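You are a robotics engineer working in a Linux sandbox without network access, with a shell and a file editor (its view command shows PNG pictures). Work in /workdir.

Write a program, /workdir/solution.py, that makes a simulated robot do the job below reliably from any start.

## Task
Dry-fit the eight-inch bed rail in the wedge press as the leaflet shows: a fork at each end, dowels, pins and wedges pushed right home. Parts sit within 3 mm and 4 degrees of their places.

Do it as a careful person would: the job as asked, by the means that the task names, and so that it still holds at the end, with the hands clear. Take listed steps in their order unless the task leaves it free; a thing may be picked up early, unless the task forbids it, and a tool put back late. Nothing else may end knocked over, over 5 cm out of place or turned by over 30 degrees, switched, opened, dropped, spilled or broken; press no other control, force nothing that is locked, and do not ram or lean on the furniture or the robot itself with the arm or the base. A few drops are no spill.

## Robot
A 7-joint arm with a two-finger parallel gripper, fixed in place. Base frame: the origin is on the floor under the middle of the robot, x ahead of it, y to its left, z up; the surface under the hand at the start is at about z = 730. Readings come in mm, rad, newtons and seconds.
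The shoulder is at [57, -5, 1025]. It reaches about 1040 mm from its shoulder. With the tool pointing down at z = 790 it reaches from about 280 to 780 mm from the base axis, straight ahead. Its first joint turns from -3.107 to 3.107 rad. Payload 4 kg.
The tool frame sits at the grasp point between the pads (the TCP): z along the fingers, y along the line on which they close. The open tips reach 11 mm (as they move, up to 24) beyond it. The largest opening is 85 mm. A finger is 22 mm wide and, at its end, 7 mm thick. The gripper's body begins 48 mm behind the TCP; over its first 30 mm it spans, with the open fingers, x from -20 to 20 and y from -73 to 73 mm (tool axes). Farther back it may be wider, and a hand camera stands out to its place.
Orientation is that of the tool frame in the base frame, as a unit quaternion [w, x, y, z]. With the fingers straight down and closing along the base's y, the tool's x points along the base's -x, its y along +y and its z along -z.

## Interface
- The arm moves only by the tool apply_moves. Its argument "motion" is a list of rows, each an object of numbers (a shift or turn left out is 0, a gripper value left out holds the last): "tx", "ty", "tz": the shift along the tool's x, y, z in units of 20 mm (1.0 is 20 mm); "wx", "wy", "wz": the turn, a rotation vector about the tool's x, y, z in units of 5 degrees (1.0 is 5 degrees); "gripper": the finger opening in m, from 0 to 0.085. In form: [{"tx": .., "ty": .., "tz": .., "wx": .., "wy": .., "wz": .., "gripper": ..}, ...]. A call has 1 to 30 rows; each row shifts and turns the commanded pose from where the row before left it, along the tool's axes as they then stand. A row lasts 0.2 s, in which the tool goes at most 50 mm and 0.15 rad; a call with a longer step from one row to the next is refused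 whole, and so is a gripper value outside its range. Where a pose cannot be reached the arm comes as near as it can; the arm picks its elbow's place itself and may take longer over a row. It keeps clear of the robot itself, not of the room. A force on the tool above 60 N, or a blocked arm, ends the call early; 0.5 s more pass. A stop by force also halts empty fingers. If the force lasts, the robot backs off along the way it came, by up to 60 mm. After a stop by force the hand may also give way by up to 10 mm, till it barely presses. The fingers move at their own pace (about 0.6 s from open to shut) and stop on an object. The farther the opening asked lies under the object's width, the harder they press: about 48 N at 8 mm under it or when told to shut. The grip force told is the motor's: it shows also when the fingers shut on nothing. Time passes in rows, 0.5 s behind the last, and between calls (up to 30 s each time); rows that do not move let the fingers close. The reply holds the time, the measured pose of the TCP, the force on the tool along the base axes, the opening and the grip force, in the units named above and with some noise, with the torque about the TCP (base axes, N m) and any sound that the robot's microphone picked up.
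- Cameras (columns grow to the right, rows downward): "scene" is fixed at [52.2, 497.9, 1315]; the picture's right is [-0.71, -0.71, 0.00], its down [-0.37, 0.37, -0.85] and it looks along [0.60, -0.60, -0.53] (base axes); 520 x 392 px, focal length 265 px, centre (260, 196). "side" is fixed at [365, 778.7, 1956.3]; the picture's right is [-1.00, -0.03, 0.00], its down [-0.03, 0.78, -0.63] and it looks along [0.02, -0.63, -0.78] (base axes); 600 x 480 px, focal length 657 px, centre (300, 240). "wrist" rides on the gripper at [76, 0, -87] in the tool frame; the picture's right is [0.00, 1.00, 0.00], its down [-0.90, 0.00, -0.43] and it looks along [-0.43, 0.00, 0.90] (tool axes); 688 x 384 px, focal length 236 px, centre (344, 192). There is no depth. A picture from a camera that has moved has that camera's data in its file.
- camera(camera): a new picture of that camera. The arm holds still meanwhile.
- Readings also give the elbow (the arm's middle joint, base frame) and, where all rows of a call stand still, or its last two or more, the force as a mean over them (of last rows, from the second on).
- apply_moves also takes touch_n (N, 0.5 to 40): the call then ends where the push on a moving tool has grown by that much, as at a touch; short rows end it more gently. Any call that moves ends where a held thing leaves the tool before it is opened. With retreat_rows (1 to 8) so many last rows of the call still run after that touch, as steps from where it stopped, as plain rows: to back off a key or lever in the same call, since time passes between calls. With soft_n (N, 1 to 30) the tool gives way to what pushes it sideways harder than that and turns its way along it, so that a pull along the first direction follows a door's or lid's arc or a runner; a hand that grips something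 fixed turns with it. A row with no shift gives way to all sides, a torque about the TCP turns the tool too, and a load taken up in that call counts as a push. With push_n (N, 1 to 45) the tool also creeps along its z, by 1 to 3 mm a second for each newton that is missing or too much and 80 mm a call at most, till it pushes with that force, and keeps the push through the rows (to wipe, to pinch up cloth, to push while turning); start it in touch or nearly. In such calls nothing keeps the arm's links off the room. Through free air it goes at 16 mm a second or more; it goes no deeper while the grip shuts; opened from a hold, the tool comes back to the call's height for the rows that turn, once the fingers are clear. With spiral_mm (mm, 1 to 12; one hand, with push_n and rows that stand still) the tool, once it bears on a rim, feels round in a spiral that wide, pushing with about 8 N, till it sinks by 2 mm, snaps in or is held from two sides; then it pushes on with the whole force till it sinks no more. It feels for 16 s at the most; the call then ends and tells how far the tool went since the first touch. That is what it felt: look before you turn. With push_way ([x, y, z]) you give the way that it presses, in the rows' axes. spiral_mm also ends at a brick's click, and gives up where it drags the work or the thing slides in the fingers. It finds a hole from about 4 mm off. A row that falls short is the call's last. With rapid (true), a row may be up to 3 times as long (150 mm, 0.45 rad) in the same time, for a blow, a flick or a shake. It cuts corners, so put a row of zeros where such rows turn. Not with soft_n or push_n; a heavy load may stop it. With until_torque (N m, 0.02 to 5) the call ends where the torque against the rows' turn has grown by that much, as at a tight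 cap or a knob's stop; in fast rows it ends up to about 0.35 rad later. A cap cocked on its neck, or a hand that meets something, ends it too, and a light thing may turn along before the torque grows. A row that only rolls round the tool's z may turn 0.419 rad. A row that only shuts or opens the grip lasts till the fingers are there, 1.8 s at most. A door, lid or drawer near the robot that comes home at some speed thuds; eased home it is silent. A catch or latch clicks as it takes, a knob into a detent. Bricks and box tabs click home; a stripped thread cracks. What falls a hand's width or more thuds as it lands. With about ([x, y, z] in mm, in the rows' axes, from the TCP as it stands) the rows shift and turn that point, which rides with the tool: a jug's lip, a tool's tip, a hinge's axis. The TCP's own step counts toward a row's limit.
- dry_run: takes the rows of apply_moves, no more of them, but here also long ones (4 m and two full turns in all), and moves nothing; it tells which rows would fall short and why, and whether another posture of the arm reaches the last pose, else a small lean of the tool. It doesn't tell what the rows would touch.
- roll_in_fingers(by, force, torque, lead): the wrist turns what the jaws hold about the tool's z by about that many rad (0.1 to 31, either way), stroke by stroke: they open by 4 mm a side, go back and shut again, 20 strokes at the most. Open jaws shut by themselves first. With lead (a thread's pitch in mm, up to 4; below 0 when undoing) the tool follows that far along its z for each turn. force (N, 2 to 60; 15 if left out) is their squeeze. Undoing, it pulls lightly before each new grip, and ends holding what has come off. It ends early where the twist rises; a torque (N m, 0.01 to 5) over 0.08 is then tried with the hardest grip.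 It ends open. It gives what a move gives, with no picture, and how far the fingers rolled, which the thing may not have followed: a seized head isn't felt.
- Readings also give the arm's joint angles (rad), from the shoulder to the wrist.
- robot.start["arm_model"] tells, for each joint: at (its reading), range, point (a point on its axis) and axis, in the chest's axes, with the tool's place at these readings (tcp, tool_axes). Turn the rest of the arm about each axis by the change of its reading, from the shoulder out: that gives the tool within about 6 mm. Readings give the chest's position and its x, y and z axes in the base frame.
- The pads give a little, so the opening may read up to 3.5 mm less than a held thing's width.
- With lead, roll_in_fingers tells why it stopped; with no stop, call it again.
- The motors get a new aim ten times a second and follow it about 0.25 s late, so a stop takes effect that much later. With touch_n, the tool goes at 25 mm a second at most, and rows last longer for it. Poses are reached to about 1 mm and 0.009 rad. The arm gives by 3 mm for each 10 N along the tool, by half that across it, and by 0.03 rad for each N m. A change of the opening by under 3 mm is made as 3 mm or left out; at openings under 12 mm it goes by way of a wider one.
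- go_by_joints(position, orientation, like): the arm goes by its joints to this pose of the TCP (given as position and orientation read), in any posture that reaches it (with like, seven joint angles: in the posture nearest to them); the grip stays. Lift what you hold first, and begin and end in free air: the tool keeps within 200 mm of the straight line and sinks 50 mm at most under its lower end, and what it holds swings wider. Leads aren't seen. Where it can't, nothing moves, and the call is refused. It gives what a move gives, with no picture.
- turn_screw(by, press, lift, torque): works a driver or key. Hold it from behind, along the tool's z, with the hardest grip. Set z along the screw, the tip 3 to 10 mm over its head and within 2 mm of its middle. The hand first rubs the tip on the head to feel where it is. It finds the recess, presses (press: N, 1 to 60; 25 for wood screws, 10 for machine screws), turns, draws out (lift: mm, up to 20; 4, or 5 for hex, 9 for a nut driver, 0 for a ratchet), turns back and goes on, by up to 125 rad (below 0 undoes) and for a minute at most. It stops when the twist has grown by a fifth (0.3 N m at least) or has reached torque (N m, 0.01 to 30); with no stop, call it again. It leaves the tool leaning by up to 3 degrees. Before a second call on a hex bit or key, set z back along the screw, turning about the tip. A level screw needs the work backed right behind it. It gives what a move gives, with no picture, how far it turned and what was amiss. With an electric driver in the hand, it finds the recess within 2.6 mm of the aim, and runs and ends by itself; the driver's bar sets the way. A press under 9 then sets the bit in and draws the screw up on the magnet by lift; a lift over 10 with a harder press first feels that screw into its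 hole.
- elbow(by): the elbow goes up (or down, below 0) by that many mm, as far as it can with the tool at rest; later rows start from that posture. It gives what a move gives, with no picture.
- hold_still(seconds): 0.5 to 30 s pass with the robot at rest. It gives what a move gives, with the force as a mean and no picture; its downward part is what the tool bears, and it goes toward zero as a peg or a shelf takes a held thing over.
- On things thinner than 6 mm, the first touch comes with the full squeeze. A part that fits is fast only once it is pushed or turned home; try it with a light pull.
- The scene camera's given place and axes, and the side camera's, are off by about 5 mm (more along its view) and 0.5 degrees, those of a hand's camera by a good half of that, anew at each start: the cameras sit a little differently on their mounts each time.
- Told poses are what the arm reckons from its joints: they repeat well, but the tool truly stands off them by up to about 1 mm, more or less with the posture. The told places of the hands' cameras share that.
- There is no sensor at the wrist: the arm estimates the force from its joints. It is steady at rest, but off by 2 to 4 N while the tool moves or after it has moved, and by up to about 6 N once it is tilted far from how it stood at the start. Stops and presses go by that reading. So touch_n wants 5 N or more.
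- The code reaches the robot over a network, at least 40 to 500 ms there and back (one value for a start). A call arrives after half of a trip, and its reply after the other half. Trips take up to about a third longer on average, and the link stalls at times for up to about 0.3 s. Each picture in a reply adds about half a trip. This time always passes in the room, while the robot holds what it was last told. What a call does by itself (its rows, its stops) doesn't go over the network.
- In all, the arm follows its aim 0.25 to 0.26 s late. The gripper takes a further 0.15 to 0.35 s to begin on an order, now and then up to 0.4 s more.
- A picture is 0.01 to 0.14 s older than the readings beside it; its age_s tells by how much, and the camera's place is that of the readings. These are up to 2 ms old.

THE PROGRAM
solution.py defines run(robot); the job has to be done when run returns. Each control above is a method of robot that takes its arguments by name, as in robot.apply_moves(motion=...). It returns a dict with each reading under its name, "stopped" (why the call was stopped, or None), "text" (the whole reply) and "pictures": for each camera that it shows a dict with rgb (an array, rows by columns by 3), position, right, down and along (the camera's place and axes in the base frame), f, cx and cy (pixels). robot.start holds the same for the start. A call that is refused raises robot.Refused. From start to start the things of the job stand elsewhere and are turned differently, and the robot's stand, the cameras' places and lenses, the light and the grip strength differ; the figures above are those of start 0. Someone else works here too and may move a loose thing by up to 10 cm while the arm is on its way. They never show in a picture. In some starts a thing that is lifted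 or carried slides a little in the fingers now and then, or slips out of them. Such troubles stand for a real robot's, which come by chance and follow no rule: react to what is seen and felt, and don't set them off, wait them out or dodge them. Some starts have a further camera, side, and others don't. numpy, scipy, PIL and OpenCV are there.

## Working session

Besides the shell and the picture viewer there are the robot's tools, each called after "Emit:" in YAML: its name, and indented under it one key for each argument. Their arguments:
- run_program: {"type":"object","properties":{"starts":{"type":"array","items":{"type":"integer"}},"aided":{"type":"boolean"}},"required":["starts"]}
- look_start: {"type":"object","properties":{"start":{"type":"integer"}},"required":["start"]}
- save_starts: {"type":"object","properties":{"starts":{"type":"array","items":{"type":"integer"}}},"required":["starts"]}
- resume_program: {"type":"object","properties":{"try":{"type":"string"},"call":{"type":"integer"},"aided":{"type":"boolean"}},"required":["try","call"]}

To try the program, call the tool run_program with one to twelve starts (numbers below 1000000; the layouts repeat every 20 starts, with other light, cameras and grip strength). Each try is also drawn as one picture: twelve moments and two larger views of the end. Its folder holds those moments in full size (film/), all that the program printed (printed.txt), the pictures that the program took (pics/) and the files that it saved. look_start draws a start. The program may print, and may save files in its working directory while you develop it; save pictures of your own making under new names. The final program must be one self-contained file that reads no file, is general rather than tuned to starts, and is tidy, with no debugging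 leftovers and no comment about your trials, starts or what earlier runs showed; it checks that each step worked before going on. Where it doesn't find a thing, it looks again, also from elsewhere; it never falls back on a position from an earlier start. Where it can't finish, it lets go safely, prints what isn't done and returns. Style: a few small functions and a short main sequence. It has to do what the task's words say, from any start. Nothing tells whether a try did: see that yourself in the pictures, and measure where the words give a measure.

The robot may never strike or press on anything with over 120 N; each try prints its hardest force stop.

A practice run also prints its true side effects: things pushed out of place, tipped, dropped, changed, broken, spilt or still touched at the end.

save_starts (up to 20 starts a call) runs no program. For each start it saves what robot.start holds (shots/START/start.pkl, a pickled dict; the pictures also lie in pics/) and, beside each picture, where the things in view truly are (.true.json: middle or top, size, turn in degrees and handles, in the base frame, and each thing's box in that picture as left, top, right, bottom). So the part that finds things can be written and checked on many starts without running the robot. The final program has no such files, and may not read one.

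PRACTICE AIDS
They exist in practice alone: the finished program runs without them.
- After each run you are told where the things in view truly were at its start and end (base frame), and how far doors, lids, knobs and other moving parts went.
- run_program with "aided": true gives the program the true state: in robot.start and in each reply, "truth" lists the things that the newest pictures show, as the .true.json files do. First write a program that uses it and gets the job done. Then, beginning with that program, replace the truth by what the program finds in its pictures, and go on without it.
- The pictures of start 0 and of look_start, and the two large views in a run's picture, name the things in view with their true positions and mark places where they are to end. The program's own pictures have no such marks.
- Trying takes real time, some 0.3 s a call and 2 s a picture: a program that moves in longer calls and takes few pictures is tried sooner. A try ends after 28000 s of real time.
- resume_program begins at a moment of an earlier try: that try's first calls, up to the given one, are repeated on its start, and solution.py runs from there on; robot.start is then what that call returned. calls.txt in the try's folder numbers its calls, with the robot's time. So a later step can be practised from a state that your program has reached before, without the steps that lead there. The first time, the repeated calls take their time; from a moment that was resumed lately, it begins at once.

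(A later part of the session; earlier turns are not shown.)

```bash
cd /workdir && cat src/e_plan.py src/f_cell.py
```

```text
# ---------------------------------------------------------------- planning

MARGINS = (20, 12, 6, 3)


def polar(tool):
    return np.r_[bearing(tool[:3, 3]), norm((tool[:3, 3] - SHOULDER)[:2]), tool[2, 3], tool_angles(tool)]


def from_polar(angle, radius, z, yaw, tilt=0, lean=0):
    return tool_pose(apply(frame((*SHOULDER[:2], z), (0, 0, angle)), (radius, 0, 0)), yaw, tilt, lean)


def raised(tool, z, upright=False):
    """The reachable pose at this height that is nearest to being straight over the tool."""
    angle, radius, _, yaw, tilt, lean = polar(tool)
    for r in np.linspace(radius, 430, int(abs(radius - 430) / 15) + 2):
        pose = from_polar(angle, r, z, yaw, *(() if upright else (tilt, lean)))
        if forearm(pose) is not None and forearm(shift(z=8) @ pose) is not None:
            break
    return pose


def arc(start, end):
    """Poses on a way round the robot, without the start."""
    a, b = polar(start), polar(end)
    return [from_polar(*v) for v in np.linspace(a, b, int(abs(b[0] - a[0]) / 15) + 2)[1:]]


class Space:
    """The room between obstacles, for the hand at some opening and what it holds."""

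    def __init__(self, obstacles, opening, held=None):
        self.obstacles, self.hand, self.held = obstacles, gripper_shape(round(opening)), held

    def gap(self, tool):
        """The least distance of the obstacles from the hand, the forearm and the held thing."""
        joints = forearm(tool)
        if joints is None:
            return -FAR
        bodies = [Thing("hand", self.hand, pose=tool), Thing("wrist", WRIST_SHAPE, pose=tool)]
        if self.held is not None:
            bodies.append(Thing(self.held.name, self.held.shape, pose=self.held.pose_at(tool)))
        link = np.linspace(*joints, 12)
        return min([body.gap(*self.obstacles) for body in bodies]
                   + [thing.shape.distance(apply(inv(thing.pose), link)).min() - 50
                      for thing in self.obstacles if thing.shape in (PRESS, LEAFLET)])

    def clear(self, poses, margin):
        steps = [p for a, b in zip(poses, poses[1:]) for p in between(a, b, 14, 4)]
        return all(self.gap(pose) > margin for k in (7, 3, 5, 1, 6, 2, 4, 0) for pose in steps[k::8])

    def climb(self, tool, z, margin, upright=False):
        """A way from the tool up to this height, straight or after a step aside, or None."""
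        least = min(margin, self.gap(tool) - 1)
        steps = [(0, 0)] + list(itertools.product((25, 60), (180, 135, -135, 90, -90, 45, -45, 0)))
        for distance, angle in steps:
            aside = frame(apply(spin(z=bearing(tool[:3, 3]) + angle), (distance, 0, 0))) @ tool
            way = [tool, aside, raised(aside, z, upright)]
            if self.gap(way[-1]) > margin and self.clear(way, least):
                return way
        return None

    def route(self, start, goal, floor):
        """Poses that lead to the goal and cross over as low as may be, but not under the floor."""
        heights = np.arange(max(start[2, 3], goal[2, 3], floor), BENCH_Z + 500, 35)
        for margin, z, upright in itertools.product(MARGINS, heights, (False, True)):
            up = self.climb(start, z, margin, upright)
            down = up and self.climb(goal, z, margin, upright)
            if down and self.clear(up[-1:] + arc(up[-1], down[-1]), margin):
                return up + up[-1:] + arc(up[-1], down[-1]) + down[::-1]
        raise Trouble("there is no clear way for the arm")

    def cost(self, poses):
        """How awkward these poses are: tight, steep, or with the last joint turned far."""
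        steepness, gap = np.degrees(np.arccos(np.clip(-poses[0][2, 2], -1, 1))), 8
        for pose in poses:
            gap = min(gap, self.gap(pose)) if steepness < 65 else 0
            if gap <= 1:
                return np.inf
        twist = abs(tool_angles(poses[0])[0] - bearing(poses[0][:3, 3]))
        return 3 * (8 - gap) + max(0, steepness - 35) / 3 + twist / 100


Plan = collections.namedtuple("Plan", "cost part pose hold")


def grasps(part, choices, obstacles):
    """Plans for picking the part up with those of the holds that there is room for."""
    for hold in choices:
        space, poses = Space(obstacles, hold.opening), [part.pose @ turn for turn in part.turns]
        costs = [space.cost([tool, tool @ shift(z=-22), tool @ shift(z=-45), shift(z=45) @ tool])
                 for tool in poses @ hold.tool]
        if min(costs) < np.inf:
            yield Plan(hold.penalty + min(costs), part, poses[np.argmin(costs)], hold)


def best_plan(picks, seat, obstacles):
    """The one of these plans that best suits the seat too, or None.

    Its pose is the part's, turned so that the hold sets it into the seat as it is."""
    best = Plan(np.inf, None, None, None)
    for cost, part, pose, hold in picks:
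        if hold.penalty >= best.cost:
            break
        for turn in seat.turns if cost < best.cost else ():
            total = cost + Space(obstacles, hold.width + 8).cost([on @ turn @ hold.tool for on in seat.path()[::-1]])
            if total < best.cost:
                best = Plan(total, part, pose @ inv(turn), hold._replace(tool=turn @ hold.tool))
    return best if best.part else None

# ---------------------------------------------------------------- the work cell

class Seat:
    """Where a part belongs on its base.

    lead: the shifts from there that lead to it, the last one at its mouth.  short: how far from home
    the fingers let go of it.  enough: how far from home it may be let go of, to be pushed home."""

    def __init__(self, kind, base, place, lead, turns=HALF_TURN, short=0, enough=4):
        self.kind, self.base, self.place, self.lead, self.turns = kind, base, place, np.array(lead, float), turns
        self.way, self.short, self.enough = -np.round(unit(self.lead[-1])), short, enough
        self.part = None

    def pose(self, away=(0, 0, 0)):
        return self.base.pose @ frame(away) @ self.place

    @property
    def direction(self):
        return self.base.pose[:3, :3] @ self.way

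    def path(self):
        return [self.pose(away) for away in self.lead] + [self.pose(-self.short * self.way)]

    def offset(self, pose):
        """How a part at this pose stands off the seat, along and about the base's axes."""
        place = frame(self.place[:3, 3])
        return unframe(inv(self.base.pose @ place) @ pose @ inv(self.place) @ place)

    def left(self, pose):
        """How far a part at this pose has still to go in."""
        return -self.offset(pose)[:3] @ self.way


def make_seats(press, wide):
    """The seats in the order of the leaflet."""
    fork_z = BASE_TOP + WIDE + NARROW - FORK_SLOT
    batten_z = fork_z + FORK_HEIGHT
    return (
        [Seat("wide board", press, shift(z=BASE_TOP), [(0, 66, 62), (0, 0, 62), (0, 0, 44)], enough=20)]
        + [Seat("dowel", wide, shift(x, 0, WIDE - 22), [(-np.sign(x) * 12, 0, 62), (0, 0, 28)], short=6, enough=10)
           for x in DOWEL_HOLES]
        + [Seat("narrow board", wide, shift(z=WIDE), [(0, 66, 42), (0, 0, 42), (0, 0, 28)], enough=12)]
        + [Seat("fork", press, shift(a * FORK_X, 0, fork_z), [(-a * 30, 0, 115), (0, 0, 96)], enough=20) for a in BOTH]
        + [Seat("batten", press, shift(z=batten_z), [(0, 0, 85), (0, 0, 66)], enough=12)]
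        + [Seat("pin", press, frame((a * POST_X, POST_FRONT, PIN_Z), (0, 0, 90)), [(0, 100, 0), (0, 79, 0)], ROLLS, 0, 20)
           for a in BOTH]
        + [Seat("wedge", press, frame((a * POST_OUTER, 0, batten_z + BATTEN_HEIGHT), (0, 0, 90 - a * 90)),
                [(a * 78, 0, 16), (a * 72, 0, 2)], [np.eye(4)], 20, 28) for a in BOTH])


class Cell:
    """The robot with what it knows of the bench."""

    def __init__(self, robot):
        self.arm, self.parts = Arm(robot), make_parts()
        self.press, self.leaflet = Thing("press", PRESS, PINE), Thing("leaflet", LEAFLET)
        self.block, self.cradle = Thing("dowel block", DOWEL_BLOCK, BEECH), Thing("pin cradle", PIN_CRADLE, BEECH)
        self.room = [Thing("robot", ROBOT_COLUMN, pose=np.eye(4))]
        self.sight = Sight([self.press, self.leaflet, self.block, self.cradle] + self.parts,
                           inv(self.arm.tool) @ camera_pose(robot.start["pictures"]["wrist"]))
        self.seats = make_seats(self.press, self.parts[0])
        self.held, self.first_views = None, []

    @property
    def slipped(self):
        return self.held is not None and self.arm.opening < self.held.hold.width - 4.5

    def loose(self, kind):
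        return [part for part in self.parts if part.name == kind and all(seat.part is not part for seat in self.seats)]

    def obstacles(self, *but):
        return [t for t in self.room + self.sight.things if t.pose is not None and t.grip is None and t not in but]

    def space(self):
        return Space(self.obstacles(), self.arm.opening, self.held)

    def tool_at(self, seat, away=(0, 0, 0)):
        """The tool pose that has the held part this far from its seat."""
        return seat.pose(away) @ inv(self.held.grip)

    def shifted_to(self, seat, away):
        """The aim that brings the held part there by a mere shift, as the arm scatters anew with each turn."""
        aim = self.arm.aim.copy()
        aim[:3, 3] = seat.pose(away)[:3, 3] - self.arm.tool[:3, :3] @ self.held.grip[:3, 3]
        return aim

    def travel(self, goal, floor=BENCH_Z + 170):
        self.arm.lift_elbow()
        self.arm.glide(*self.space().route(self.arm.aim, goal, floor))

    def look(self):
        """Take a picture, and learn from the press in it where the tool stands."""
        picture = self.arm.robot.camera(camera="wrist")["pictures"]["wrist"]
        told = camera_pose(picture) @ inv(self.sight.told_mount)
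        view = View(picture, told, self.arm.opening)
        if self.first_views:
            known = self.press.pose
            self.sight.refine(self.press, [view], np.repeat([0.4, 0.03], 3), (3, 2, 1.5))
            self.arm.register(known @ inv(self.press.pose))
            self.press.pose = known
            view.tool = view.hand.pose = self.arm.offset @ told
        return view

    def views_from(self, poses):
        for pose in poses:
            self.arm.glide(*arc(self.arm.aim, pose))
            yield self.look()

    def views_of(self, place, height, yaws=None):
        """Views of a place from this height over it or more, from those sides that the arm gets to."""
        for yaw in bearing(place) + np.array([135, 45, -45, -135]) if yaws is None else yaws:
            poses = (raised(tool_pose(place, yaw) @ shift(0.4 * (z - place[2]) - 60), z)
                     for z in np.arange(min(place[2] + height, BENCH_Z + 400), BENCH_Z + 440, 30))
            pose = next((pose for pose in poses if self.space().gap(pose) > 15), None)
            if pose is not None:
                self.travel(pose)
                yield self.look()

    def places(self):
        """Places from over which the whole bench is seen."""
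        return apply(self.press.pose, [(-350, 70, 0), (-90, 90, 0), (170, 90, 0), (300, -90, 0), (40, -150, 0)])
```

```bash
cd /workdir && cat src/g_find.py
```

```text
# ---------------------------------------------------------------- finding things

def find_press(cell):
    """Find the press and calibrate the camera on it. Gives the views that were taken."""
    sight, press = cell.sight, cell.press
    for radius, angles in ((380, (-80, -40, 0, 40)), (440, (60, 20, -20, -60, -100)), (340, (-130, -70, -10, 50, 110))):
        views = list(cell.views_from(from_polar(angle, radius, BENCH_Z + 400, angle - 90, 15) for angle in angles))
        sight.mount, sight.clarity = sight.told_mount, 1.0
        sight.balance(views)
        merit = sight.search(press, views, shift(300, -100, BENCH_Z), (500, 700))
        print("  press", merit) #D
        if merit < 0.25:
            continue
        if press.pose[:2, 1] @ (press.centre - SHOULDER)[:2] > 0:
            press.pose = press.pose @ spin(z=180)
        stands = [polar(press.pose @ tool_pose(place, yaw, tilt)) for place, yaw, tilt in (
            ((330, 40, 380), 0, 20), ((130, 0, 370), 0, 0), ((-130, 0, 370), 0, 0), ((0, 60, 370), -90, 0),
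            ((130, 0, 370), 180, 0), ((-130, 0, 370), 180, 20), ((-380, 60, 350), 180, 10))]
        views += cell.views_from(from_polar(angle, np.clip(r, 330, 560), *rest) for angle, r, *rest in stands)
        press.pose[2, 3] = BENCH_Z
        sight.refine(press, views, (10, 10, 0.03, 0.2, 0.2, 5), (10, 8, 6, 5, 4, 3, 2.5, 1.5, 1.5), (3, 0.4))
        sight.clarity = sight.merit(press, views)
        if sight.clarity > 0.5:
            return views
    raise Stuck("the press is not found")


def survey(cell):
    """Find the press and the things round it, with further views for what isn't seen at once."""
    sight, views = cell.sight, find_press(cell)
    ground, places = cell.press.pose, list(cell.places())
    cell.first_views = views
    cell.room += [Thing("bench", BENCH_AND_WALL, pose=ground), Thing("rack", RACK, pose=ground)]
    cell.leaflet.pose = sight.ranked(cell.leaflet, views, [(1, ground @ shift(x, -80)) for x in range(-520, -300, 12)],
                                     tries=20)[0][1]
    for thing in [cell.block, cell.cradle] + [part for part in cell.parts if part.name != "dowel"]:
        while sight.search(thing, views, ground @ shift(-50), (600, 300)) < 0.42:
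            thing.pose = None
            if not places:
                raise Stuck(f"the {thing.name} is not found")
            views += cell.views_of(places.pop(), 340)
        print("  found", thing.name, round(sight.merit(thing, views), 2), unframe(inv(ground) @ thing.pose)) #D
        cell.block.hides_others = cell.cradle.hides_others = False
    for dowel, place in zip(cell.loose("dowel"), DOWEL_SEATS):
        dowel.pose = cell.block.pose @ frame(place)


def lose(part):
    part.lost = True
    raise Trouble(f"the {part.name} is not where it was")


def confirm(cell, part, view, ends=True):
    """Refit a part where it was seen last. The ends of a long one may be out of view."""
    before = part.pose
    cell.sight.refine(part, [view], (10 if ends else 0.1, 10, 0.3, 0.03, 0.03, 10))
    merit = min(cell.sight.merit(part, [view], axis) for axis in (None, 0 if ends and part.long else None))
    print("   sees", cell.arm.robot.n, part.name, round(merit, 2), unframe(inv(before) @ part.pose)) #D
    if merit < 0.38:
        part.pose = before
        lose(part)


def landing(cell, part):
    """The pose that the part has when it has dropped straight down."""
    falling, obstacles = copy.copy(part), cell.obstacles(part)
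    while falling.gap(*obstacles) > -1.5 and falling.centre[2] > BENCH_Z:
        falling.pose = shift(z=-1.5) @ falling.pose
    return shift(z=2) @ falling.pose


def likely_poses(cell, part, views, place, hints):
    """Poses of a part near this place: as hinted or flat on the bench, else on other things or leaning on them."""
    sight, obstacles = cell.sight, cell.obstacles(part)
    guesses = [guess for rest in part.lies + [part.rest]
               for guess in sight.guesses(part, views, frame(place), (170 + part.shape.radius,) * 2, rest)]
    fits = sight.ranked(part, views, [(1, pose) for pose in hints] + guesses, tries=10)
    print("   flat", [(round(m, 2), apply(inv(cell.press.pose) @ p, part.shape.middle).round()) for m, p in fits[:3]]) #D
    yield from (pose for merit, pose in fits[:2] if merit > 0.42)
    if not part.long:
        places = place + np.mgrid[-170:171:4, -170:171:4, 4.5:110:4].reshape(3, -1).T
        fits = []
        for merit, part.pose in sight.ranked(part, views, sight.tumbled(part, views, places), (5, 5, 5, 10, 10, 10), 30):
            if abs(part.gap(*obstacles)) < 6:
                fits.append((merit - sight.merit(part, cell.first_views), part.pose))
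        fits.sort(key=lambda fit: -fit[0])
        print("   tumbled", [(round(m, 2), apply(inv(cell.press.pose) @ p, part.shape.middle).round()) for m, p in fits[:3]]) #D
        yield from (pose for merit, pose in fits[:2] if merit > 0.15)


def find(cell, part):
    """Look for a part that has been moved or has fallen: round where it was seen last, then all over the bench."""
    sight, last = cell.sight, np.r_[part.centre[:2], BENCH_Z]
    hints = [pose for pose in (part.pose, landing(cell, part), part.origin) if pose is not None]
    cell.travel(raised(cell.arm.aim, BENCH_Z + 360, True))
    cell.arm.set_fingers(85)
    for place in [last] + sorted(cell.places(), key=lambda place: norm(place - last)):
        part.pose = None
        views = list(cell.views_of(place, 330))
        for part.pose in likely_poses(cell, part, views, place, hints) if views else ():
            close = list(cell.views_of(part.centre, 70 + 1.2 * part.shape.radius))
            merit = sight.fit_freely(part, close + views)
            print("  find", cell.arm.robot.n, part.name, round(merit, 2), round(part.gap(*cell.obstacles(part)), 1), apply(inv(cell.press.pose), part.centre), part.pose[2, :3]) #D
            if merit > 0.6 and part.gap(*cell.obstacles(part)) < 5:
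                part.lost = False
                return
    part.pose = None
    raise Stuck(f"the {part.name} is not found")


def inspect(cell, seat):
    """See how a part stands off its seat."""
    part, before = seat.part, seat.part.pose
    for view in cell.views_of(part.centre, 130, heading(cell.press.pose[:3, 0]) + np.array([-90, 0, 180])):
        cell.sight.refine(part, [view], (2 if part.long else 5, 0.05, 1, 0.1, 0.3, 0.1))
        merit = cell.sight.merit(part, [view])
        print("  seated", cell.arm.robot.n, part.name, round(merit, 2), seat.offset(part.pose)) #D
        if merit > 0.45:
            return seat.offset(part.pose)
        part.pose = before
    lose(part)
```

```bash
cd /workdir && cat src/h_job.py
```

```text
# ---------------------------------------------------------------- handling parts

PECKS = ((0, 0), (0.9, 0), (-0.9, 0), (0, 1.2), (0, -1.2), (1.8, 0), (-1.8, 0))


def plan_fitting(cell, seat):
    """Choose a part for the seat and a hold for it, or None."""
    parts = cell.loose(seat.kind)
    plans = filter(None, (best_plan(grasps(part, part.holds, cell.obstacles(part)), seat, cell.obstacles(part))
                          for part in parts))
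    return next(plans, None) if len(parts) > 2 else min(plans, key=lambda plan: plan.cost, default=None)


def spot(cell, part, pose):
    """A seat for setting the part down at this pose."""
    mouth = 42 if part.long else 8 if pose is not part.origin else 20
    return Seat(part.name, cell.press, inv(cell.press.pose) @ pose, [(0, 0, mouth + 32), (0, 0, mouth)], HALF_TURN[:1])


def open_poses(part, rest, press, obstacles):
    """Poses of the part on the open bench, from where it is easily gripped, the nearest first."""
    space, parked, middle = Space(obstacles, 85), copy.copy(part), apply(rest, part.shape.middle) * (1, 1, 0)
    places = apply(press.pose, np.mgrid[-520:400:50, -170:180:40, 0:1].reshape(3, -1).T)
    for place, yaw in itertools.product(sorted(places, key=lambda place: norm(place - part.centre)), range(0, 360, 45)):
        parked.pose = frame(place, (0, 0, heading(press.pose[:3, 0]) + yaw)) @ frame(-middle) @ rest
        over = (tool_pose(parked.centre + (0, 0, 45), heading(parked.pose[:3, 1]) + side) for side in CROSSWISE)
        if parked.gap(*[t for t in obstacles if t.name != "bench"]) > 28 and min(map(space.gap, over)) > 15:
            yield parked.pose


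def parkings(cell, part, rest, obstacles):
    """Plans and places for setting the part down in the open in this way."""
    choices = [hold for hold in part.spare if (rest @ hold.tool)[2, 2] < -0.42]
    picks = [plan for plan in grasps(part, choices, obstacles)
             if Space([part], plan.hold.opening).gap(plan.pose @ plan.hold.tool) > 1]
    for pose in open_poses(part, rest, cell.press, obstacles) if picks else ():
        if plan := best_plan(picks, spot(cell, part, pose), obstacles):
            yield plan, spot(cell, part, pose)


def plan_parking(cell, part):
    """How and where to set down a part that is hemmed in or has fallen: upright, or so that it can be set upright."""
    obstacles, parked = cell.obstacles(part), copy.copy(part)
    upright = list(itertools.islice(parkings(cell, part, part.lies[0], obstacles), 12))
    if upright:
        return min(upright, key=lambda choice: choice[0].cost)
    for plan, place in itertools.islice(parkings(cell, part, part.lies[1], obstacles), 100) if part.spare else ():
        parked.pose = place.pose()
        if any(parkings(cell, parked, part.lies[0], obstacles)):
            return plan, place
    raise Stuck(f"the {part.name} can't be gripped")


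def approach(cell, part, hold):
    """Bring the open fingers near a part, and see on the way just where it lies."""
    cell.arm.set_fingers(hold.opening)
    near = part.pose @ hold.tool @ shift(z=-45)
    if part.long:
        sides = heading(part.pose[:3, 0]) + np.array(CROSSWISE)
        views = cell.views_of(part.centre, 180, sorted(sides, key=lambda yaw: abs(wrap(yaw - bearing(part.centre)))))
    else:
        ways = (cell.space().climb(near, max(near[2, 3] + 50, BENCH_Z + 170), margin) for margin in MARGINS)
        cell.travel(next(filter(None, ways), [near])[-1])
        views = [cell.look()]
    for view in itertools.islice(views, 1):
        confirm(cell, part, view)
    cell.travel(part.pose @ hold.tool @ shift(z=-45), 0)
    confirm(cell, part, cell.look(), not part.long)


def take(cell, plan):
    """Pick up a part."""
    arm, (_, part, part.pose, hold) = cell.arm, plan
    print("  hold", part.name, round(plan.cost, 1), tool_angles(part.pose @ hold.tool), hold.opening) #D
    approach(cell, part, hold)
    arm.move(part.pose @ hold.tool @ shift(z=-25), part.pose @ hold.tool, touch_n=10)
    if norm((arm.tool - part.pose @ hold.tool)[:3, 3]) < 3.5:
        arm.set_fingers(0)
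    print("  shut", arm.opening, arm.reading["gripper_force"], arm.force) #D
    if not -4.5 < arm.opening - hold.width < 2:
        arm.set_fingers(hold.opening)
        arm.glide(arm.aim @ shift(z=-45))
        lose(part)
    view = cell.look()
    off = unframe(inv(view.tool) @ part.pose @ hold.tool)
    part.grip = frame(off[:3] * (1, 0, 1), off[3:] * (0, 1, 0)) @ inv(hold.tool)
    part.hold, part.origin, cell.held = hold, part.pose, part
    cell.sight.refine(part, [view], (part.play ** 0.5, 0.4, 1, 0.01, 0.7 * part.play, 0.1), (4, 2.5, 1.5, 1.5))
    arm.glide(shift(z=20) @ arm.aim, step=10)
    arm.glide(shift(z=25) @ arm.aim)
    check_grip(cell)


def check_grip(cell):
    """See how the part sits in the fingers. Gives the view, and how far the part has moved in them."""
    part, before = cell.held, cell.held.grip
    if cell.slipped:
        raise Trouble(f"the {part.name} has slipped out")
    view = cell.look()
    cell.sight.refit_held(part, view)
    moved = norm(apply(part.grip, part.shape.corners) - apply(before, part.shape.corners), axis=1).max()
    print("   grip", cell.arm.robot.n, part.name, round(moved, 1), unframe(inv(before @ part.pivot(view.tool)) @ part.grip @ part.pivot(view.tool)), cell.arm.opening) #D
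    if moved > 2.5: print("  SLID", cell.arm.robot.n, part.name, round(moved, 1)) #D
    return view, moved


def bring(cell, seat):
    """Carry the held part to the mouth of its seat."""
    cell.travel(cell.tool_at(seat, seat.lead[0]))
    for away in seat.lead[1:]:
        check_grip(cell)
        if not cell.arm.move(cell.tool_at(seat, away), touch_n=8):
            raise Trouble(f"the {seat.kind} met something on its way")
        cell.arm.settle()


def feel_in(cell, seat, aside):
    """Feel the held part into its seat from a little aside, as far as it goes with ease. Gives the way left."""
    arm, part, mouth = cell.arm, cell.held, seat.lead[-1]
    view, moved = check_grip(cell)
    if seat.base is not cell.press:
        cell.sight.refine(seat.base, [view], (0.5, 0.4, 0.1, 0.05, 0.02, 0.05), (2.5, 1.5, 1.5))
    if moved > 1:
        arm.glide(cell.tool_at(seat, mouth + aside))
    print("  mouth", seat.offset(arm.tool @ part.grip) - np.r_[mouth, 0, 0, 0]) #D
    start = cell.shifted_to(seat, mouth + aside)
    goal = cell.shifted_to(seat, (mouth * (seat.way == 0) + aside) / 2 - seat.short * seat.way)
    if arm.move(start, frame(12 * seat.direction) @ start, step=1.5, touch_n=8):
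        if not part.long or check_grip(cell)[1] < 3.5:
            arm.move(frame(2.5 * seat.direction) @ goal, touch_n=9)
    way_left = (goal - arm.tool)[:3, 3]
    left, entered = way_left @ seat.direction, -mouth @ seat.way - seat.short - (14 if part.long else 10)
    print("  in", seat.kind, aside, seat.offset(arm.tool @ part.grip), arm.force, str(arm.reading["stopped"])[:20]) #D
    if 4 < left < entered and norm(np.cross(way_left, seat.direction)) < 3:
        left = arm.shove(goal, seat.direction, 4, 24)
        arm.move(frame(-left * seat.direction) @ goal)
    return left + seat.short


def enter(cell, seat):
    """Bring the held part into its seat, far enough to let go of it."""
    bring(cell, seat)
    for aside in np.array(PECKS) @ np.eye(3)[seat.way == 0][::-1]:
        if feel_in(cell, seat, aside) < seat.enough and not cell.slipped:
            return
        cell.arm.glide(cell.tool_at(seat, seat.lead[-1] + aside))
    raise Trouble(f"the {seat.kind} doesn't go in")


def let_go(cell):
    """Open the fingers and draw them clear of the part."""
    arm, part, cell.held = cell.arm, cell.held, None
    part.pose, part.grip = arm.tool @ part.grip, None
    arm.set_fingers(part.hold.width + 8)
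    arm.glide(next(tool for tool in (arm.aim @ shift(z=-back) for back in itertools.count(25, 5))
                   if part.gap(Thing("hand", gripper_shape(0), pose=tool)) > 4))


def set_down(cell, place):
    """Set the held part down. It has to be found anew, as it may settle in another way."""
    enter(cell, place)
    cell.held.lost = True
    let_go(cell)


def empty_hand(cell):
    """After a trouble: take note of a part that has slipped out, or put the held one back."""
    part = cell.held
    if cell.slipped:
        part.pose, part.grip, part.lost, cell.held = cell.arm.tool @ part.grip, None, True, None
    elif part is not None:
        set_down(cell, spot(cell, part, part.origin))


def plan_poke(cell, seat):
    """The best tool pose at which the shut fingers touch the back of the part when it is home."""
    back, way, tips = apply(seat.pose(), seat.part.back), seat.direction, finger_reach(0)
    along = way if seat.way[2] == 0 else cell.press.pose[:3, 0]
    space, pokes = Space(cell.obstacles(seat.part), 0), []
    for side, tilt in itertools.product(BOTH, range(-25, 26, 5)):
        yaw, slope = heading(side * along), np.tan(np.radians(side * tilt))
        if seat.way[2]:
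            poke = tool_pose(back, yaw, tilt) @ shift(z=-tips - 3 * abs(slope))
        else:
            poke = tool_pose(back + 15 * (way * min(0, slope) - (0, 0, 1)), yaw, tilt) @ shift(-11.3 * side, 0, -tips)
        cost = space.cost([poke, frame(-(seat.enough + 6) * way) @ poke])
        pokes.append((cost + abs(tilt) + abs(tool_angles(poke) - tool_angles(cell.arm.aim))[0] / 60, poke))
    return min(pokes, key=lambda choice: choice[0])[1]


def press_home(cell, seat):
    """Push the part in with the shut fingers. Tells whether they felt it stop at home."""
    arm, part, way = cell.arm, seat.part, seat.direction
    poke, left = plan_poke(cell, seat), seat.left(part.pose)
    arm.set_fingers(0)
    cell.travel(frame(-(left + 7) * way) @ poke, 0)
    for _ in range(4):
        arm.move(frame(-(min(left, 6) + 1 if seat.kind == "wedge" else left + 1) * way) @ poke, step=5)
        left = arm.shove(poke, way, 2.5, 50 if seat.way[2] else 24)
        arm.move(frame(-(max(left, 0) + 8) * way) @ poke)
        arm.settle()
        if left < 2.5:
            break
    arm.glide(shift(z=30) @ arm.aim)
    part.pose = frame(-max(left, 0) * way) @ seat.pose()
    return -4 < left < 2.5


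# ---------------------------------------------------------------- the job

def place(cell, seat):
    """Put a part into the seat. One that can't be gripped for it is first set down in a better way."""
    for _ in range(4):
        for part in cell.parts:
            if part.lost:
                find(cell, part)
        plan = plan_fitting(cell, seat)
        if plan:
            take(cell, plan)
            enter(cell, seat)
            seat.part = plan.part
            return let_go(cell)
        plan, parking = plan_parking(cell, cell.loose(seat.kind)[0])
        print("  PARK", plan.part.name, parking.place[:3, 3], parking.place[2, :3]) #D
        take(cell, plan)
        set_down(cell, parking)
    raise Stuck(f"the {seat.kind} can't be gripped for its place")


def is_home(cell, seat):
    """Push the part home where that is needed, and check it. One that stands aside is to be placed again."""
    pushed = seat.kind in ("dowel", "pin", "wedge")
    if (pushed or seat.left(seat.part.pose) > 2.5) and press_home(cell, seat) and pushed:
        return True
    if abs(inspect(cell, seat)[0]) > 2 and seat.kind == "fork":
        seat.part = None
    return seat.part is not None and not pushed and seat.left(seat.part.pose) < 2.5


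def complete(cell, seat):
    """Fit a part into the seat, and try again after a trouble."""
    for _ in range(7):
        try:
            empty_hand(cell)
            if seat.part is None or seat.part.lost:
                seat.part = None
                place(cell, seat)
            if is_home(cell, seat):
                seat.part.pose = seat.part.pose if seat.kind == "wide board" else seat.pose()
                return
        except Trouble as trouble:
            print("  TROUBLE", cell.arm.robot.n, trouble, cell.arm.opening) #D
            print(f"Trying again: {trouble}.")
    raise Stuck(f"the {seat.kind} doesn't go home")


def withdraw(cell):
    """Set down what is still held, and take the hand up and clear."""
    arm = cell.arm
    arm.aim = arm.tool
    try:
        empty_hand(cell)
    except Trouble:
        if cell.held is not None:
            arm.move(shift(z=BENCH_Z - arm.aim[2, 3]) @ arm.aim, touch_n=8)
            let_go(cell)
    cell.travel(raised(arm.aim, BENCH_Z + 400, True))


def run(robot):
    cell = Cell(robot)
    left = list(cell.seats)
    try:
        survey(cell)
        while left:
            complete(cell, left[0])
            left.pop(0)
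    except (Stuck, Trouble, robot.Refused) as reason:
        print(f"Stopped: {reason}. Not fitted: {', '.join(seat.kind for seat in left)}.")
    try:
        withdraw(cell)
    except (Trouble, robot.Refused) as reason:
        print(f"The hand is not clear: {reason}.")
```

```bash
cd /workdir && cat dev.py t1.py t4.py mk.sh lg.sh sh.py ed.py
```

```text
VERB=False
import builtins
def print(*a,**k):
    k.pop('flush',None)
    with open('log.txt','a') as f: builtins.print(*a,file=f,**k)
import re,pickle,json,time,os,copy,traceback
np.set_printoptions(precision=2,suppress=True,linewidth=200)
class Tap:
    def __init__(s,robot,n=0): s.r=robot; s.n=n; s.start=robot.start; s.Refused=robot.Refused; s.log=[]
    def __getattr__(s,k):
        f=getattr(s.r,k)
        def g(**a):
            r=f(**a); s.n+=1; s.last=r
            if k=='apply_moves':
                t=[l for l in r['text'].split('\n') if l and not re.match(r'(time_s|position|orientation|wrist_|opening|gripper_force|joint angles|elbow|chest)',l)]
                t=' | '.join(t)
                if t and (VERB or re.search('short|reach|limit|thud|click|sound|block|left the',t)): print('  TEXT',s.n,t[:400],np.array(r['joint angles']))
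            return r
        return g
def state(c):
    return dict(mount=c.sight.mount,told=c.sight.told_mount,cast=c.sight.cast,sharp=c.sight.clarity,aim=c.arm.aim,offset=c.arm.offset,reading={k:v for k,v in c.arm.reading.items() if k!='pictures'},
        things=[{k:(list(v) if k=='hold' and v else v) for k,v in t.__dict__.items() if k in('pose','grip','hides_others','hold','lost','origin')} for t in c.sight.things],
        seats=[(None if s.part is None else c.parts.index(s.part),None) for s in c.seats],n=c.arm.robot.n)
def restore(c,d):
    c.sight.mount,c.sight.told_mount,c.sight.cast,c.sight.clarity,c.arm.aim,c.arm.offset,c.arm.reading=[d[k] for k in('mount','told','cast','sharp','aim','offset','reading')]
    for t,x in zip(c.sight.things,d['things']): t.__dict__.update(x)
    for s,(i,turn) in zip(c.seats,d['seats']): 
        s.part=None if i is None else c.parts[i]
    c.first_views=c.first_views or [None]; c.sight.clarity=c.sight.clarity or 1.0
    c.held=next((t for t in c.parts if t.grip is not None),None)
    c.room+=[Thing("bench",BENCH_AND_WALL,pose=c.press.pose),Thing("rack",RACK,pose=c.press.pose)]
    for t in c.parts:
        if isinstance(t.hold,list): t.hold=Hold(*t.hold)
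def mark(c,name):
    pickle.dump(state(c),open(f'state_{name}.pkl','wb')); print(f'== {name} call {c.arm.robot.n} t={c.arm.reading.get("time_s")} cpu={time.process_time():.0f}',flush=True)
_look=Cell.look
def look(c):
    v=_look(c); n=c.arm.robot.n
    pickle.dump((c.arm.robot.last['pictures']['wrist'],v.tool,dict(state(c),truth=c.arm.robot.last.get('truth'))),open(f'look_{n:04d}.pkl','wb')); return v
Cell.look=look
def begin(robot,path=None):
    if path is None: return Cell(Tap(robot))
    d=pickle.load(open(path,'rb')); d=d[2] if isinstance(d,tuple) else d; t=Tap(robot,d['n']); t.start=dict(d['reading'],pictures={'wrist':dict(position=(0,0,0),right=(1,0,0),down=(0,1,0),along=(0,0,1))}); c=Cell(t); restore(c,d); c.first_views=first_views(os.path.dirname(path)); return c
TN={'wide cherry board':'wide board','narrow cherry board':'narrow board','shouldered batten':'batten','walnut fork':'fork','steel pin':'pin','red wedge':'wedge','fluted dowel':'dowel'}
_look2=Cell.look
def look(c):
    v=_look2(c); tr=c.arm.robot.last.get('truth')
    if tr and c.first_views and c.parts[-1].pose is not None:
        tr=tr['things'] if isinstance(tr,dict) else tr
        for t in tr:
            k=TN.get(t['name'])
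            if not k: continue
            cand=[(np.array(t['centre'])-apply(p.pose_at(v.tool),p.shape.middle),p) for p in c.parts if p.name==k and p.pose is not None]
            if not cand: continue
            d,p=min(cand,key=lambda x:norm(x[0]))
            if p.grip is not None: print('   true held',c.arm.robot.n,k,v.tool[:3,:3].T@d,'tilt',t['tilt'])
            elif norm(d)>4: print('   TRUE off',c.arm.robot.n,k,d,t['yaw'],t['tilt'],t['foot_top_z'])
    return v
Cell.look=look

def first_views(run):
    import glob
    L=[pickle.load(open(f,'rb')) for f in sorted(glob.glob(run+'/look_00[012]*.pkl'))[:11]]
    return [View(p,t,85) for p,t,d in L]
_find=find
def find(c,part):
    try: _find(c,part)
    finally:
        tr=c.arm.robot.last.get('truth') or []; tr=tr['things'] if isinstance(tr,dict) else tr
        T=[t for t in tr if TN.get(t['name'])==part.name and all(norm(np.array(t['centre'])-p.centre)>8 for p in c.parts if p is not part and p.pose is not None)]
        print('  find truth',[(apply(inv(c.press.pose),t['centre']).round(),t['tilt']) for t in T])
_complete=complete
def complete(c,s):
    i=c.seats.index(s)
    if i==0: mark(c,0)
    _complete(c,s); mark(c,i+1)
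_run=run
def run(robot):
    _run(Tap(robot))
    for l in open('log.txt'):
        if l.startswith(('Stopped','The hand')): builtins.print(l)
# drop harness: the fingers open once on the way, for the seats in DROPS
DROPS=[1,2,3]
_bring=bring; DONE=set()
def bring(c,seat):
    i=c.seats.index(seat) if seat in c.seats else -1
    if i in DROPS and i not in DONE:
        DONE.add(i); arm=c.arm; part=c.held; rng=np.random.default_rng(int(abs(c.press.pose[0,3])*1000)+i)
        way=[arm.aim]+c.space().route(arm.aim,c.tool_at(seat,seat.lead[0]),BENCH_Z+170)
        ps=[p for a,b in zip(way,way[1:]) for p in between(a,b,30,6.5)]; k=int(rng.random()*len(ps))
        if k: arm.follow(ps[:k])
        arm.set_fingers(part.hold.width+14); arm.reading=arm.robot.hold_still(seconds=1); arm.set_fingers(0)
        print('  DROP',arm.robot.n,part.name,apply(inv(c.press.pose)@arm.tool@part.grip,part.shape.middle)); raise Trouble('dropped')
    _bring(c,seat)
def run(robot):
    _run(Tap(robot))
    for l in open('log.txt'):
        if l.startswith(('Stopped','The hand')): builtins.print(l)
_c2=complete
def complete(c,s):
    if c.seats.index(s)>max(DROPS)+3: raise Stuck('harness end')
    _c2(c,s)
cd /workdir; cat src/*.py dev.py ${1:-t1.py} > solution.py; python -c "import solution"
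# compact log: lg.sh rundir
grep -E "^  (press|in |seated|TROUBLE|find|SLID|PARK|DROP)|^Stopped|^   (flat|tumbled)|^GAVE|Error|Traceback|TRUE" $1/log.txt | sed 's/  */ /g; s/\[ /[/g' | awk '/^ press/{printf "%s%s ", $2,($3=="False"?"!":""); next} /^ in /{sub(/\] \[.*/,"]"); printf "%s ", $0; next} /TRUE/{k=$4 $5 $6 $7; if(!(k in S)){S[k]=1; print}; next} {print}' | cut -c1-${2:-330}
# usage: sh.py run scale cols crop(x0,y0,x1,y1) n...
import glob,pickle,sys
for f in sorted(glob.glob('/workdir/src/*.py')): exec(open(f).read())
exec(open('/workdir/dev.py').read())
from mo import mont
print=builtins.print
class R: Refused=Exception; start=dict(position=(0,0,0),orientation=(1,0,0,0),pictures={'wrist':dict(position=(0,0,0),right=(1,0,0),down=(0,1,0),along=(0,0,1))})
def get(run,n):
    p,tool,d=pickle.load(open(glob.glob(f'/workdir/runs/{run}/look_{int(n):04d}.pkl')[0],'rb')); c=Cell(Tap(R)); restore(c,d); return c,View(p,tool,c.arm.opening),p
def draw(c,v,p,sc,crop,dots=True):
    im=cv2.resize(p['rgb'][...,::-1],None,fx=sc,fy=sc,interpolation=cv2.INTER_CUBIC); si=c.sight
    for t in si.things:
        if t.pose is None or not dots: continue
        for q in v.pixels(apply(si.in_camera(t,v),t.shape.points[si.visible_edges(t,v)])): cv2.circle(im,tuple((((q+.5)*sc-.5)*16).astype(int)),9,(0,255,0) if t.grip is None else (255,0,255),-1,cv2.LINE_AA,4)
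    return im[int(crop[1]*sc):int(crop[3]*sc),int(crop[0]*sc):int(crop[2]*sc)].copy()
if __name__=='__main__':
    ims=[]
    for n in sys.argv[5:]:
        im=draw(*get(sys.argv[1],n.rstrip('r')),float(sys.argv[2]),eval(sys.argv[4]),n[-1]!='r'); cv2.putText(im,n,(5,25),0,0.8,(0,0,255),2); ims.append(im)
    mont(ims,int(sys.argv[3]),'/workdir/v/t.png')
def sub(f,a,b):
    f='/workdir/'+f; s=open(f).read(); assert s.count(a)==1,(f,a,s.count(a)); open(f,'w').write(s.replace(a,b))
```

```bash
cd /workdir && ls runs | tail -8; for s in 126 127 130 133; do echo "=== $s"; sh lg.sh runs/029_start$s 260; done
```

```text
028_start120
028_start122
028_start124
028_start125
029_start126
029_start127
029_start130
029_start133
=== 126
0.7418824002500617  in wide board [0. 0. 0.]  in wide board [0. 0.9 0. ]  in wide board [0. -0.9 0. ]  SLID 53 wide board 3.9
 in wide board [1.2 0. 0. ]  SLID 57 wide board 5.0
 in wide board [-1.2 0. 0. ]  seated 65 wide board 0.97 [-0.19 -0.81 1.03 -0.17 0.14 0.04]
 DROP 82 dowel [-280.76 168.09 268.88]
 TROUBLE 82 dropped 0.0
 TRUE off 87 dowel [-4.51 41.87 4.47] -165.0 20 [739.0, 784.0]
 flat [(np.float64(0.54), array([-280., 176., 28.])), (np.float64(0.49), array([-304., 219., 2.])), (np.float64(0.48), array([-280., 176., 40.]))]
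 TRUE off 96 dowel [2.22 -2.15 3.53] -165.0 20 [739.0, 784.0]
 find 104 dowel 0.79 -8.4 [-281.16 174.94 30.58] [-0.33 0. 0.94]
 find truth [(array([-283., 173., 31.]), 20)]
 in dowel [0. 0. 0.] 7.5/5 6.7/8 6.1/11 0.9/8 0.9/14 7.1/2 7.0/8 6.7/13 5.6/16 5.3/22 5.1/27 4.5/29 3.9/34 -1.0/31 -1.1/36  DROP 166 dowel [-281.79 125.03 71.91]
 TROUBLE 166 dropped 0.0
 TRUE off 171 dowel [1.49 41.93 -0.47] -66.0 0 [734.0, 778.0]
 flat [(np.float64(0.82), array([-281., 125., 27.])), (np.float64(0.58), array([-282., 125., 41.])), (np.float64(0.48), array([-170., 220., 7.]))]
 find 187 dowel 0.81 -6.8 [-281.65 125.32 26.03] [-0. 0. 1.]
 find truth [(array([-283., 123., 26.]), 0)]
 in dowel [0. 0. 0.] 3.4/1 1.7/4 1.4/9 7.1/3 7.0/7 5.9/10 5.5/14 5.0/18 4.3/22 2.9/17 -1.8/22 -1.9/25  DROP 243 dowel [-59.07 0.9 269.86]
 TROUBLE 243 dropped 0.0
 TRUE off 248 dowel [245.02 -56.01 -146.93] -21.0 90 [730.0, 740.0]
 flat [(np.float64(0.45), array([-36., 110., 4.])), (np.float64(0.34), array([11., 99., 3.])), (np.float64(0.27), array([-146., 100., 4.]))]
 find 267 dowel 0.75 -4.5 [-35.94 109.72 3.23] [-1. -0. 0.]
 find truth [(array([65., -245., 5.]), 90)]
 in dowel [0. 0. 0.] 4.6/2 4.5/8 2.4/8 1.5/11 6.7/3 6.3/8 5.7/12 5.2/16 4.8/20 4.3/23 3.9/29 -1.9/25 -2.1/31  in dowel [0. 0. 0.] 8.1/4 7.3/9 1.1/5 1.1/8 6.4/2 6.1/6 5.9/11 5.6/14 5.1/19 4.4/24 3.9/26 3.8/32 -1.5/0!  TRUE off 353 dowel [244.86 -8.16 -146.92] -
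 in dowel [0. 0. 0.] 2.8/2 2.0/6 1.4/9 7.0/2 6.8/8 6.7/12 6.5/17 5.7/20 5.3/24 5.2/30 -2.0/24 -2.1/28 Stopped: the dowel can't be gripped. Not fitted: dowel, narrow board, fork, fork, batten, pin, pin, wedge, wedge.
=== 127
Stopped: the arm was stopped on its way: None. Not fitted: wide board, dowel, dowel, dowel, dowel, dowel, dowel, narrow board, fork, fork, batten, pin, pin, wedge, wedge.
=== 130
0.7488987963968392  in wide board [0. 0. 0.]  seated 50 wide board 1.05 [-0.22 0.2 0.23 0.02 -0.08 -0.05]
 DROP 65 dowel [-253.46 150.9 353.29]
 TROUBLE 65 dropped 0.0
 TRUE off 69 dowel [-52.59 34.74 -21.27] 121.0 90 [729.0, 740.0]
 flat [(np.float64(0.63), array([-246., 176., 4.])), (np.float64(0.51), array([-113., 219., 1.])), (np.float64(0.42), array([-216., 219., 2.]))]
 find 85 dowel 0.91 0.3 [-245.9 176.28 4.62] [-1. 0. 0.]
 find truth [(array([-246., 177., 5.]), 90)]
 TROUBLE 98 the arm was stopped on its way: stopped in row 6: the held thing left the tool; the commanded pose is now the measured one 0.0
 TRUE off 103 dowel [-1.68 43.74 -0.28] -45.0 0 [734.0, 778.0]
 flat [(np.float64(0.81), array([-281., 125., 26.])), (np.float64(0.54), array([-105., 219., 1.])), (np.float64(0.49), array([-280., 124., 39.]))]
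 find 121 dowel 0.77 -7.0 [-280.74 124.84 25.54] [-0. -0. 1.]
 find truth [(array([-281., 126., 26.]), 0)]
 in dowel [0. 0. 0.] 3.0/2 1.5/5 1.3/11 8.0/6 7.6/8 7.1/12 6.1/19 5.8/21 5.0/25 -0.0/24 -0.0/29  DROP 178 dowel [108.29 1.67 212.51]
 TROUBLE 178 dropped 0.0
 TRUE off 183 dowel [166.22 391.89 -146.11] 118.0 90 [729.0, 741.0]
 flat [(np.float64(0.64), array([272., -167., 4.])), (np.float64(0.57), array([272., -167., 4.])), (np.float64(0.53), array([272., -167., 4.]))]
 find 199 dowel 0.91 0.6 [271.89 -166.99 4.9 ] [-1. 0. 0.]
 find truth [(array([271., -167., 5.]), 90)]
 in dowel [0. 0. 0.] 8.3/3 7.5/8 2.0/3 1.1/8 6.7/1 6.5/6 6.3/13 5.7/19 5.4/23 4.6/28 4.0/33 -1.5/29 -1.7/35  DROP 257 dowel [-368.86 169.27 353.16]
 TROUBLE 257 dropped 0.0
 TRUE off 262 dowel [-43.78 6.74 4.7 ] -74.0 24 [739.0, 784.0]
 flat [(np.float64(0.53), array([-182., 219., 2.])), (np.float64(0.45), array([-370., 170., 27.])), (np.float64(0.43), array([-363., 219., 1.]))]
 find 280 dowel 0.5 -3.8 [-177.8 219.94 0.52] [-1. -0. 0.]
 TRUE off 284 dowel [0.87 7.62 3.99] -74.0 24 [739.0, 784.0]
 find 292 dowel 0.45 -8.2 [-369.56 169.88 31.96] [-0. -0. 1.]
 tumbled [(np.float64(0.32), array([-363., 167., 31.])), (np.float64(0.2), array([-370., 163., 35.])), (np.float64(0.16), array([-369., 163., 34.]))]
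 find 304 dowel 0.95 -3.6 [-362.57 167.34 31.67] [-0.4 0. -0.92]
 find truth [(array([-362., 169., 31.]), 24)]
 in dowel [0. 0. 0.] 6.6/2 6.5/8 5.9/11 4.9/15 -0.4/12 -0.8/17  in dowel [0. 0. 0.] 4.2/2 3.7/9 9.5/1 7.4/5 7.2/7 6.6/12 5.9/17 5.3/23 5.0/26 -1.1/19 -1.3/26 Stopped: the dowel can't be gripped. Not fitted: dowel, dowel, narrow board, fork, fork, batten, pin, 
=== 133
0.7405677503582178  in wide board [0. 0. 0.]  seated 51 wide board 0.95 [-0.61 -0.8 0.87 -0.16 -0.17 -0.15]
 DROP 66 dowel [-223.97 88.68 353.22]
 TROUBLE 66 dropped 0.0
 TRUE off 70 dowel [-19.23 32.21 -21. ] -125.0 90 [729.0, 740.0]
 flat [(np.float64(0.78), array([-249., 144., 5.])), (np.float64(0.49), array([-198., 226., 3.])), (np.float64(0.4), array([-329., 226., 3.]))]
 find 86 dowel 0.9 1.3 [-248.98 144.21 5.63] [-1. 0. -0.]
 find truth [(array([-249., 144., 5.]), 90)]
 TROUBLE 99 the arm was stopped on its way: stopped in row 24: the held thing left the tool; the commanded pose is now the measured one 0.0
 TRUE off 103 dowel [58.84 -27.95 -0.42] -45.0 90 [730.0, 740.0]
 flat [(np.float64(0.73), array([-276., 85., 4.])), (np.float64(0.47), array([-194., 226., 2.])), (np.float64(0.46), array([-270., 133., 5.]))]
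 find 121 dowel 0.97 0.5 [-276.7 84.82 4.85] [-1. 0. 0.]
 find truth [(array([-277., 85., 5.]), 90)]
 in dowel [0. 0. 0.] 5.6/2 5.3/9 2.6/9 1.4/12 0.9/15 7.2/3 7.0/9 6.9/12 6.4/18 6.1/23 5.5/26 5.0/29 4.5/34 -0.4/31 -0.5/35  DROP 182 dowel [-226.79 49.56 354.98]
 TROUBLE 182 dropped 0.0
 TRUE off 186 dowel [41.47 66.81 11.28] -114.0 53 [728.0, 764.0]
 flat [(np.float64(0.52), array([-381., 163., 5.])), (np.float64(0.45), array([-287., 181., 5.])), (np.float64(0.41), array([-217., 43., 21.]))]
 find 202 dowel 0.63 -2.2 [-380.69 163.2 18.48] [-1. -0. 0.]
 find truth [(array([-210., 43., 16.]), 53)]
 TROUBLE 215 the arm was stopped on its way: stopped in row 1: the held thing left the tool; the commanded pose is now the measured one 0.0
 TRUE off 219 dowel [-6.07 11.75 7.75] -77.0 0 [734.0, 778.0]
 flat [(np.float64(0.84), array([-369., 169., 27.])), (np.float64(0.57), array([-198., 227., 2.])), (np.float64(0.57), array([-369., 169., 40.]))]
 find 237 dowel 0.86 -7.8 [-369.12 169.29 26.22] [-0. 0. 1.]
 find truth [(array([-369., 169., 26.]), 0), (array([-210., 43., 16.]), 53)]
 in dowel [0. 0. 0.] 6.4/3 6.0/8 5.2/12 4.4/15 -1.1/12 -1.5/16 -1.8/23  DROP 290 dowel [-329.73 97.35 353.1 ]
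 TROUBLE 290 dropped 0.0
 flat [(np.float64(0.65), array([-264., 94., 4.])), (np.float64(0.53), array([-264., 16., 5.])), (np.float64(0.53), array([-295., 88., 6.]))]
 TRUE off 305 dowel [50.15 54.11 11.95] -114.0 53 [728.0, 764.0]
 TRUE off 305 dowel [-2.53 -19.19 0.28] -21.0 90 [730.0, 740.0]
 find 312 dowel 0.96 -0.1 [-264.14 93.24 4.22] [-1. -0. 0.]
 find truth [(array([-264., 93., 5.]), 90), (array([-210., 43., 16.]), 53), (array([-296., 87., 5.]), 90)]
 PARK dowel [-470. 127.99 4.62] [-1. 0. 0.]
 TRUE off 317 dowel [49.88 54.24 11.92] -114.0 53 [728.0, 764.0]
 in dowel [0. 0. 0.]  TRUE off 338 dowel [13.93 -89.25 -13.25] -90.0 90 [729.0, 740.0]
 flat [(np.float64(0.78), array([-470., 149., 5.])), (np.float64(0.54), array([-296., 88., 5.])), (np.float64(0.44), array([-361., 219., 2.]))]
 find 357 dowel 0.96 0.9 [-470.25 149.19 5.2 ] [-1. -0. 0.]
 find truth [(array([-470., 149., 5.]), 90), (array([-210., 43., 16.]), 53), (array([-296., 87., 5.]), 90)]
 PARK dowel [-470. 150. -0.2] [0. -0. 1.]
 TROUBLE 361 the arm was stopped on its way: stopped in row 6: the arm was blocked; the commanded pose is now the measured one 22.4
 PARK dowel [-470. 150. -0.2] [0. -0. 1.]
 TROUBLE 366 the arm was stopped on its way: stopped in row 9: the arm was blocked (forearm on something outside); the commanded pose is now the measured one 22.4
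 PARK dowel [-470. 150. -0.2] [0. -0. 1.]
 TROUBLE 370 the arm was stopped on its way: stopped in row 9: the arm was blocked (forearm on something outside); the commanded pose is now the measured one 22.4
 PARK dowel [-470. 150. -0.2] [0. -0. 1.]
 TROUBLE 374 the arm was stopped on its way: stopped in row 8: the arm was blocked; the commanded pose is now the measured one 22.4
 PARK dowel [-470. 150. -0.2] [0. -0. 1.]
 TROUBLE 378 the arm was stopped on its way: stopped in row 8: the arm was blocked (forearm on something outside); the commanded pose is now the measured one 22.4
 PARK dowel [-470. 150. -0.2] [0. -0. 1.]
 TROUBLE 382 the arm was stopped on its way: stopped in row 8: the arm was blocked; the commanded pose is now the measured one 22.4
Stopped: the dowel doesn't go home. Not fitted: dowel, dowel, dowel, dowel, narrow board, fork, fork, batten, pin, pin, wedge, wedge.
```

```bash
cd /workdir && cat runs/029_start127/log.txt; cat runs/029_start127/calls.txt | cut -c1-1500; ls runs/029_start127
```

```text
  TEXT 1 out of reach, approached as far as the arm can: row 9 (row 9: joint 6, 7 at its end (1 is at the shoulder); short by 25.0 mm and 0.017 rad) | joints allow a turn about the tool's z of: [6.283, 0.0] [ 1.6  -0.68  1.24  1.36  0.68  2.05  3.06]
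Stopped: the arm was stopped on its way: None. Not fitted: wide board, dowel, dowel, dowel, dowel, dowel, dowel, narrow board, fork, fork, batten, pin, pin, wedge, wedge.
  ELBOW 1 243.70748734444493 [1.599, -0.679, 1.243, 1.363, 0.679, 2.053, 3.058]
   -> 243.70748734444493 [1.6, -0.679, 1.243, 1.363, 0.679, 2.053, 3.056]
1 2.7 s apply_moves
2 3.8 s elbow
3 6.7 s apply_moves
calls.txt
film
film.png
log.txt
pics
printed.txt
solution.py
```

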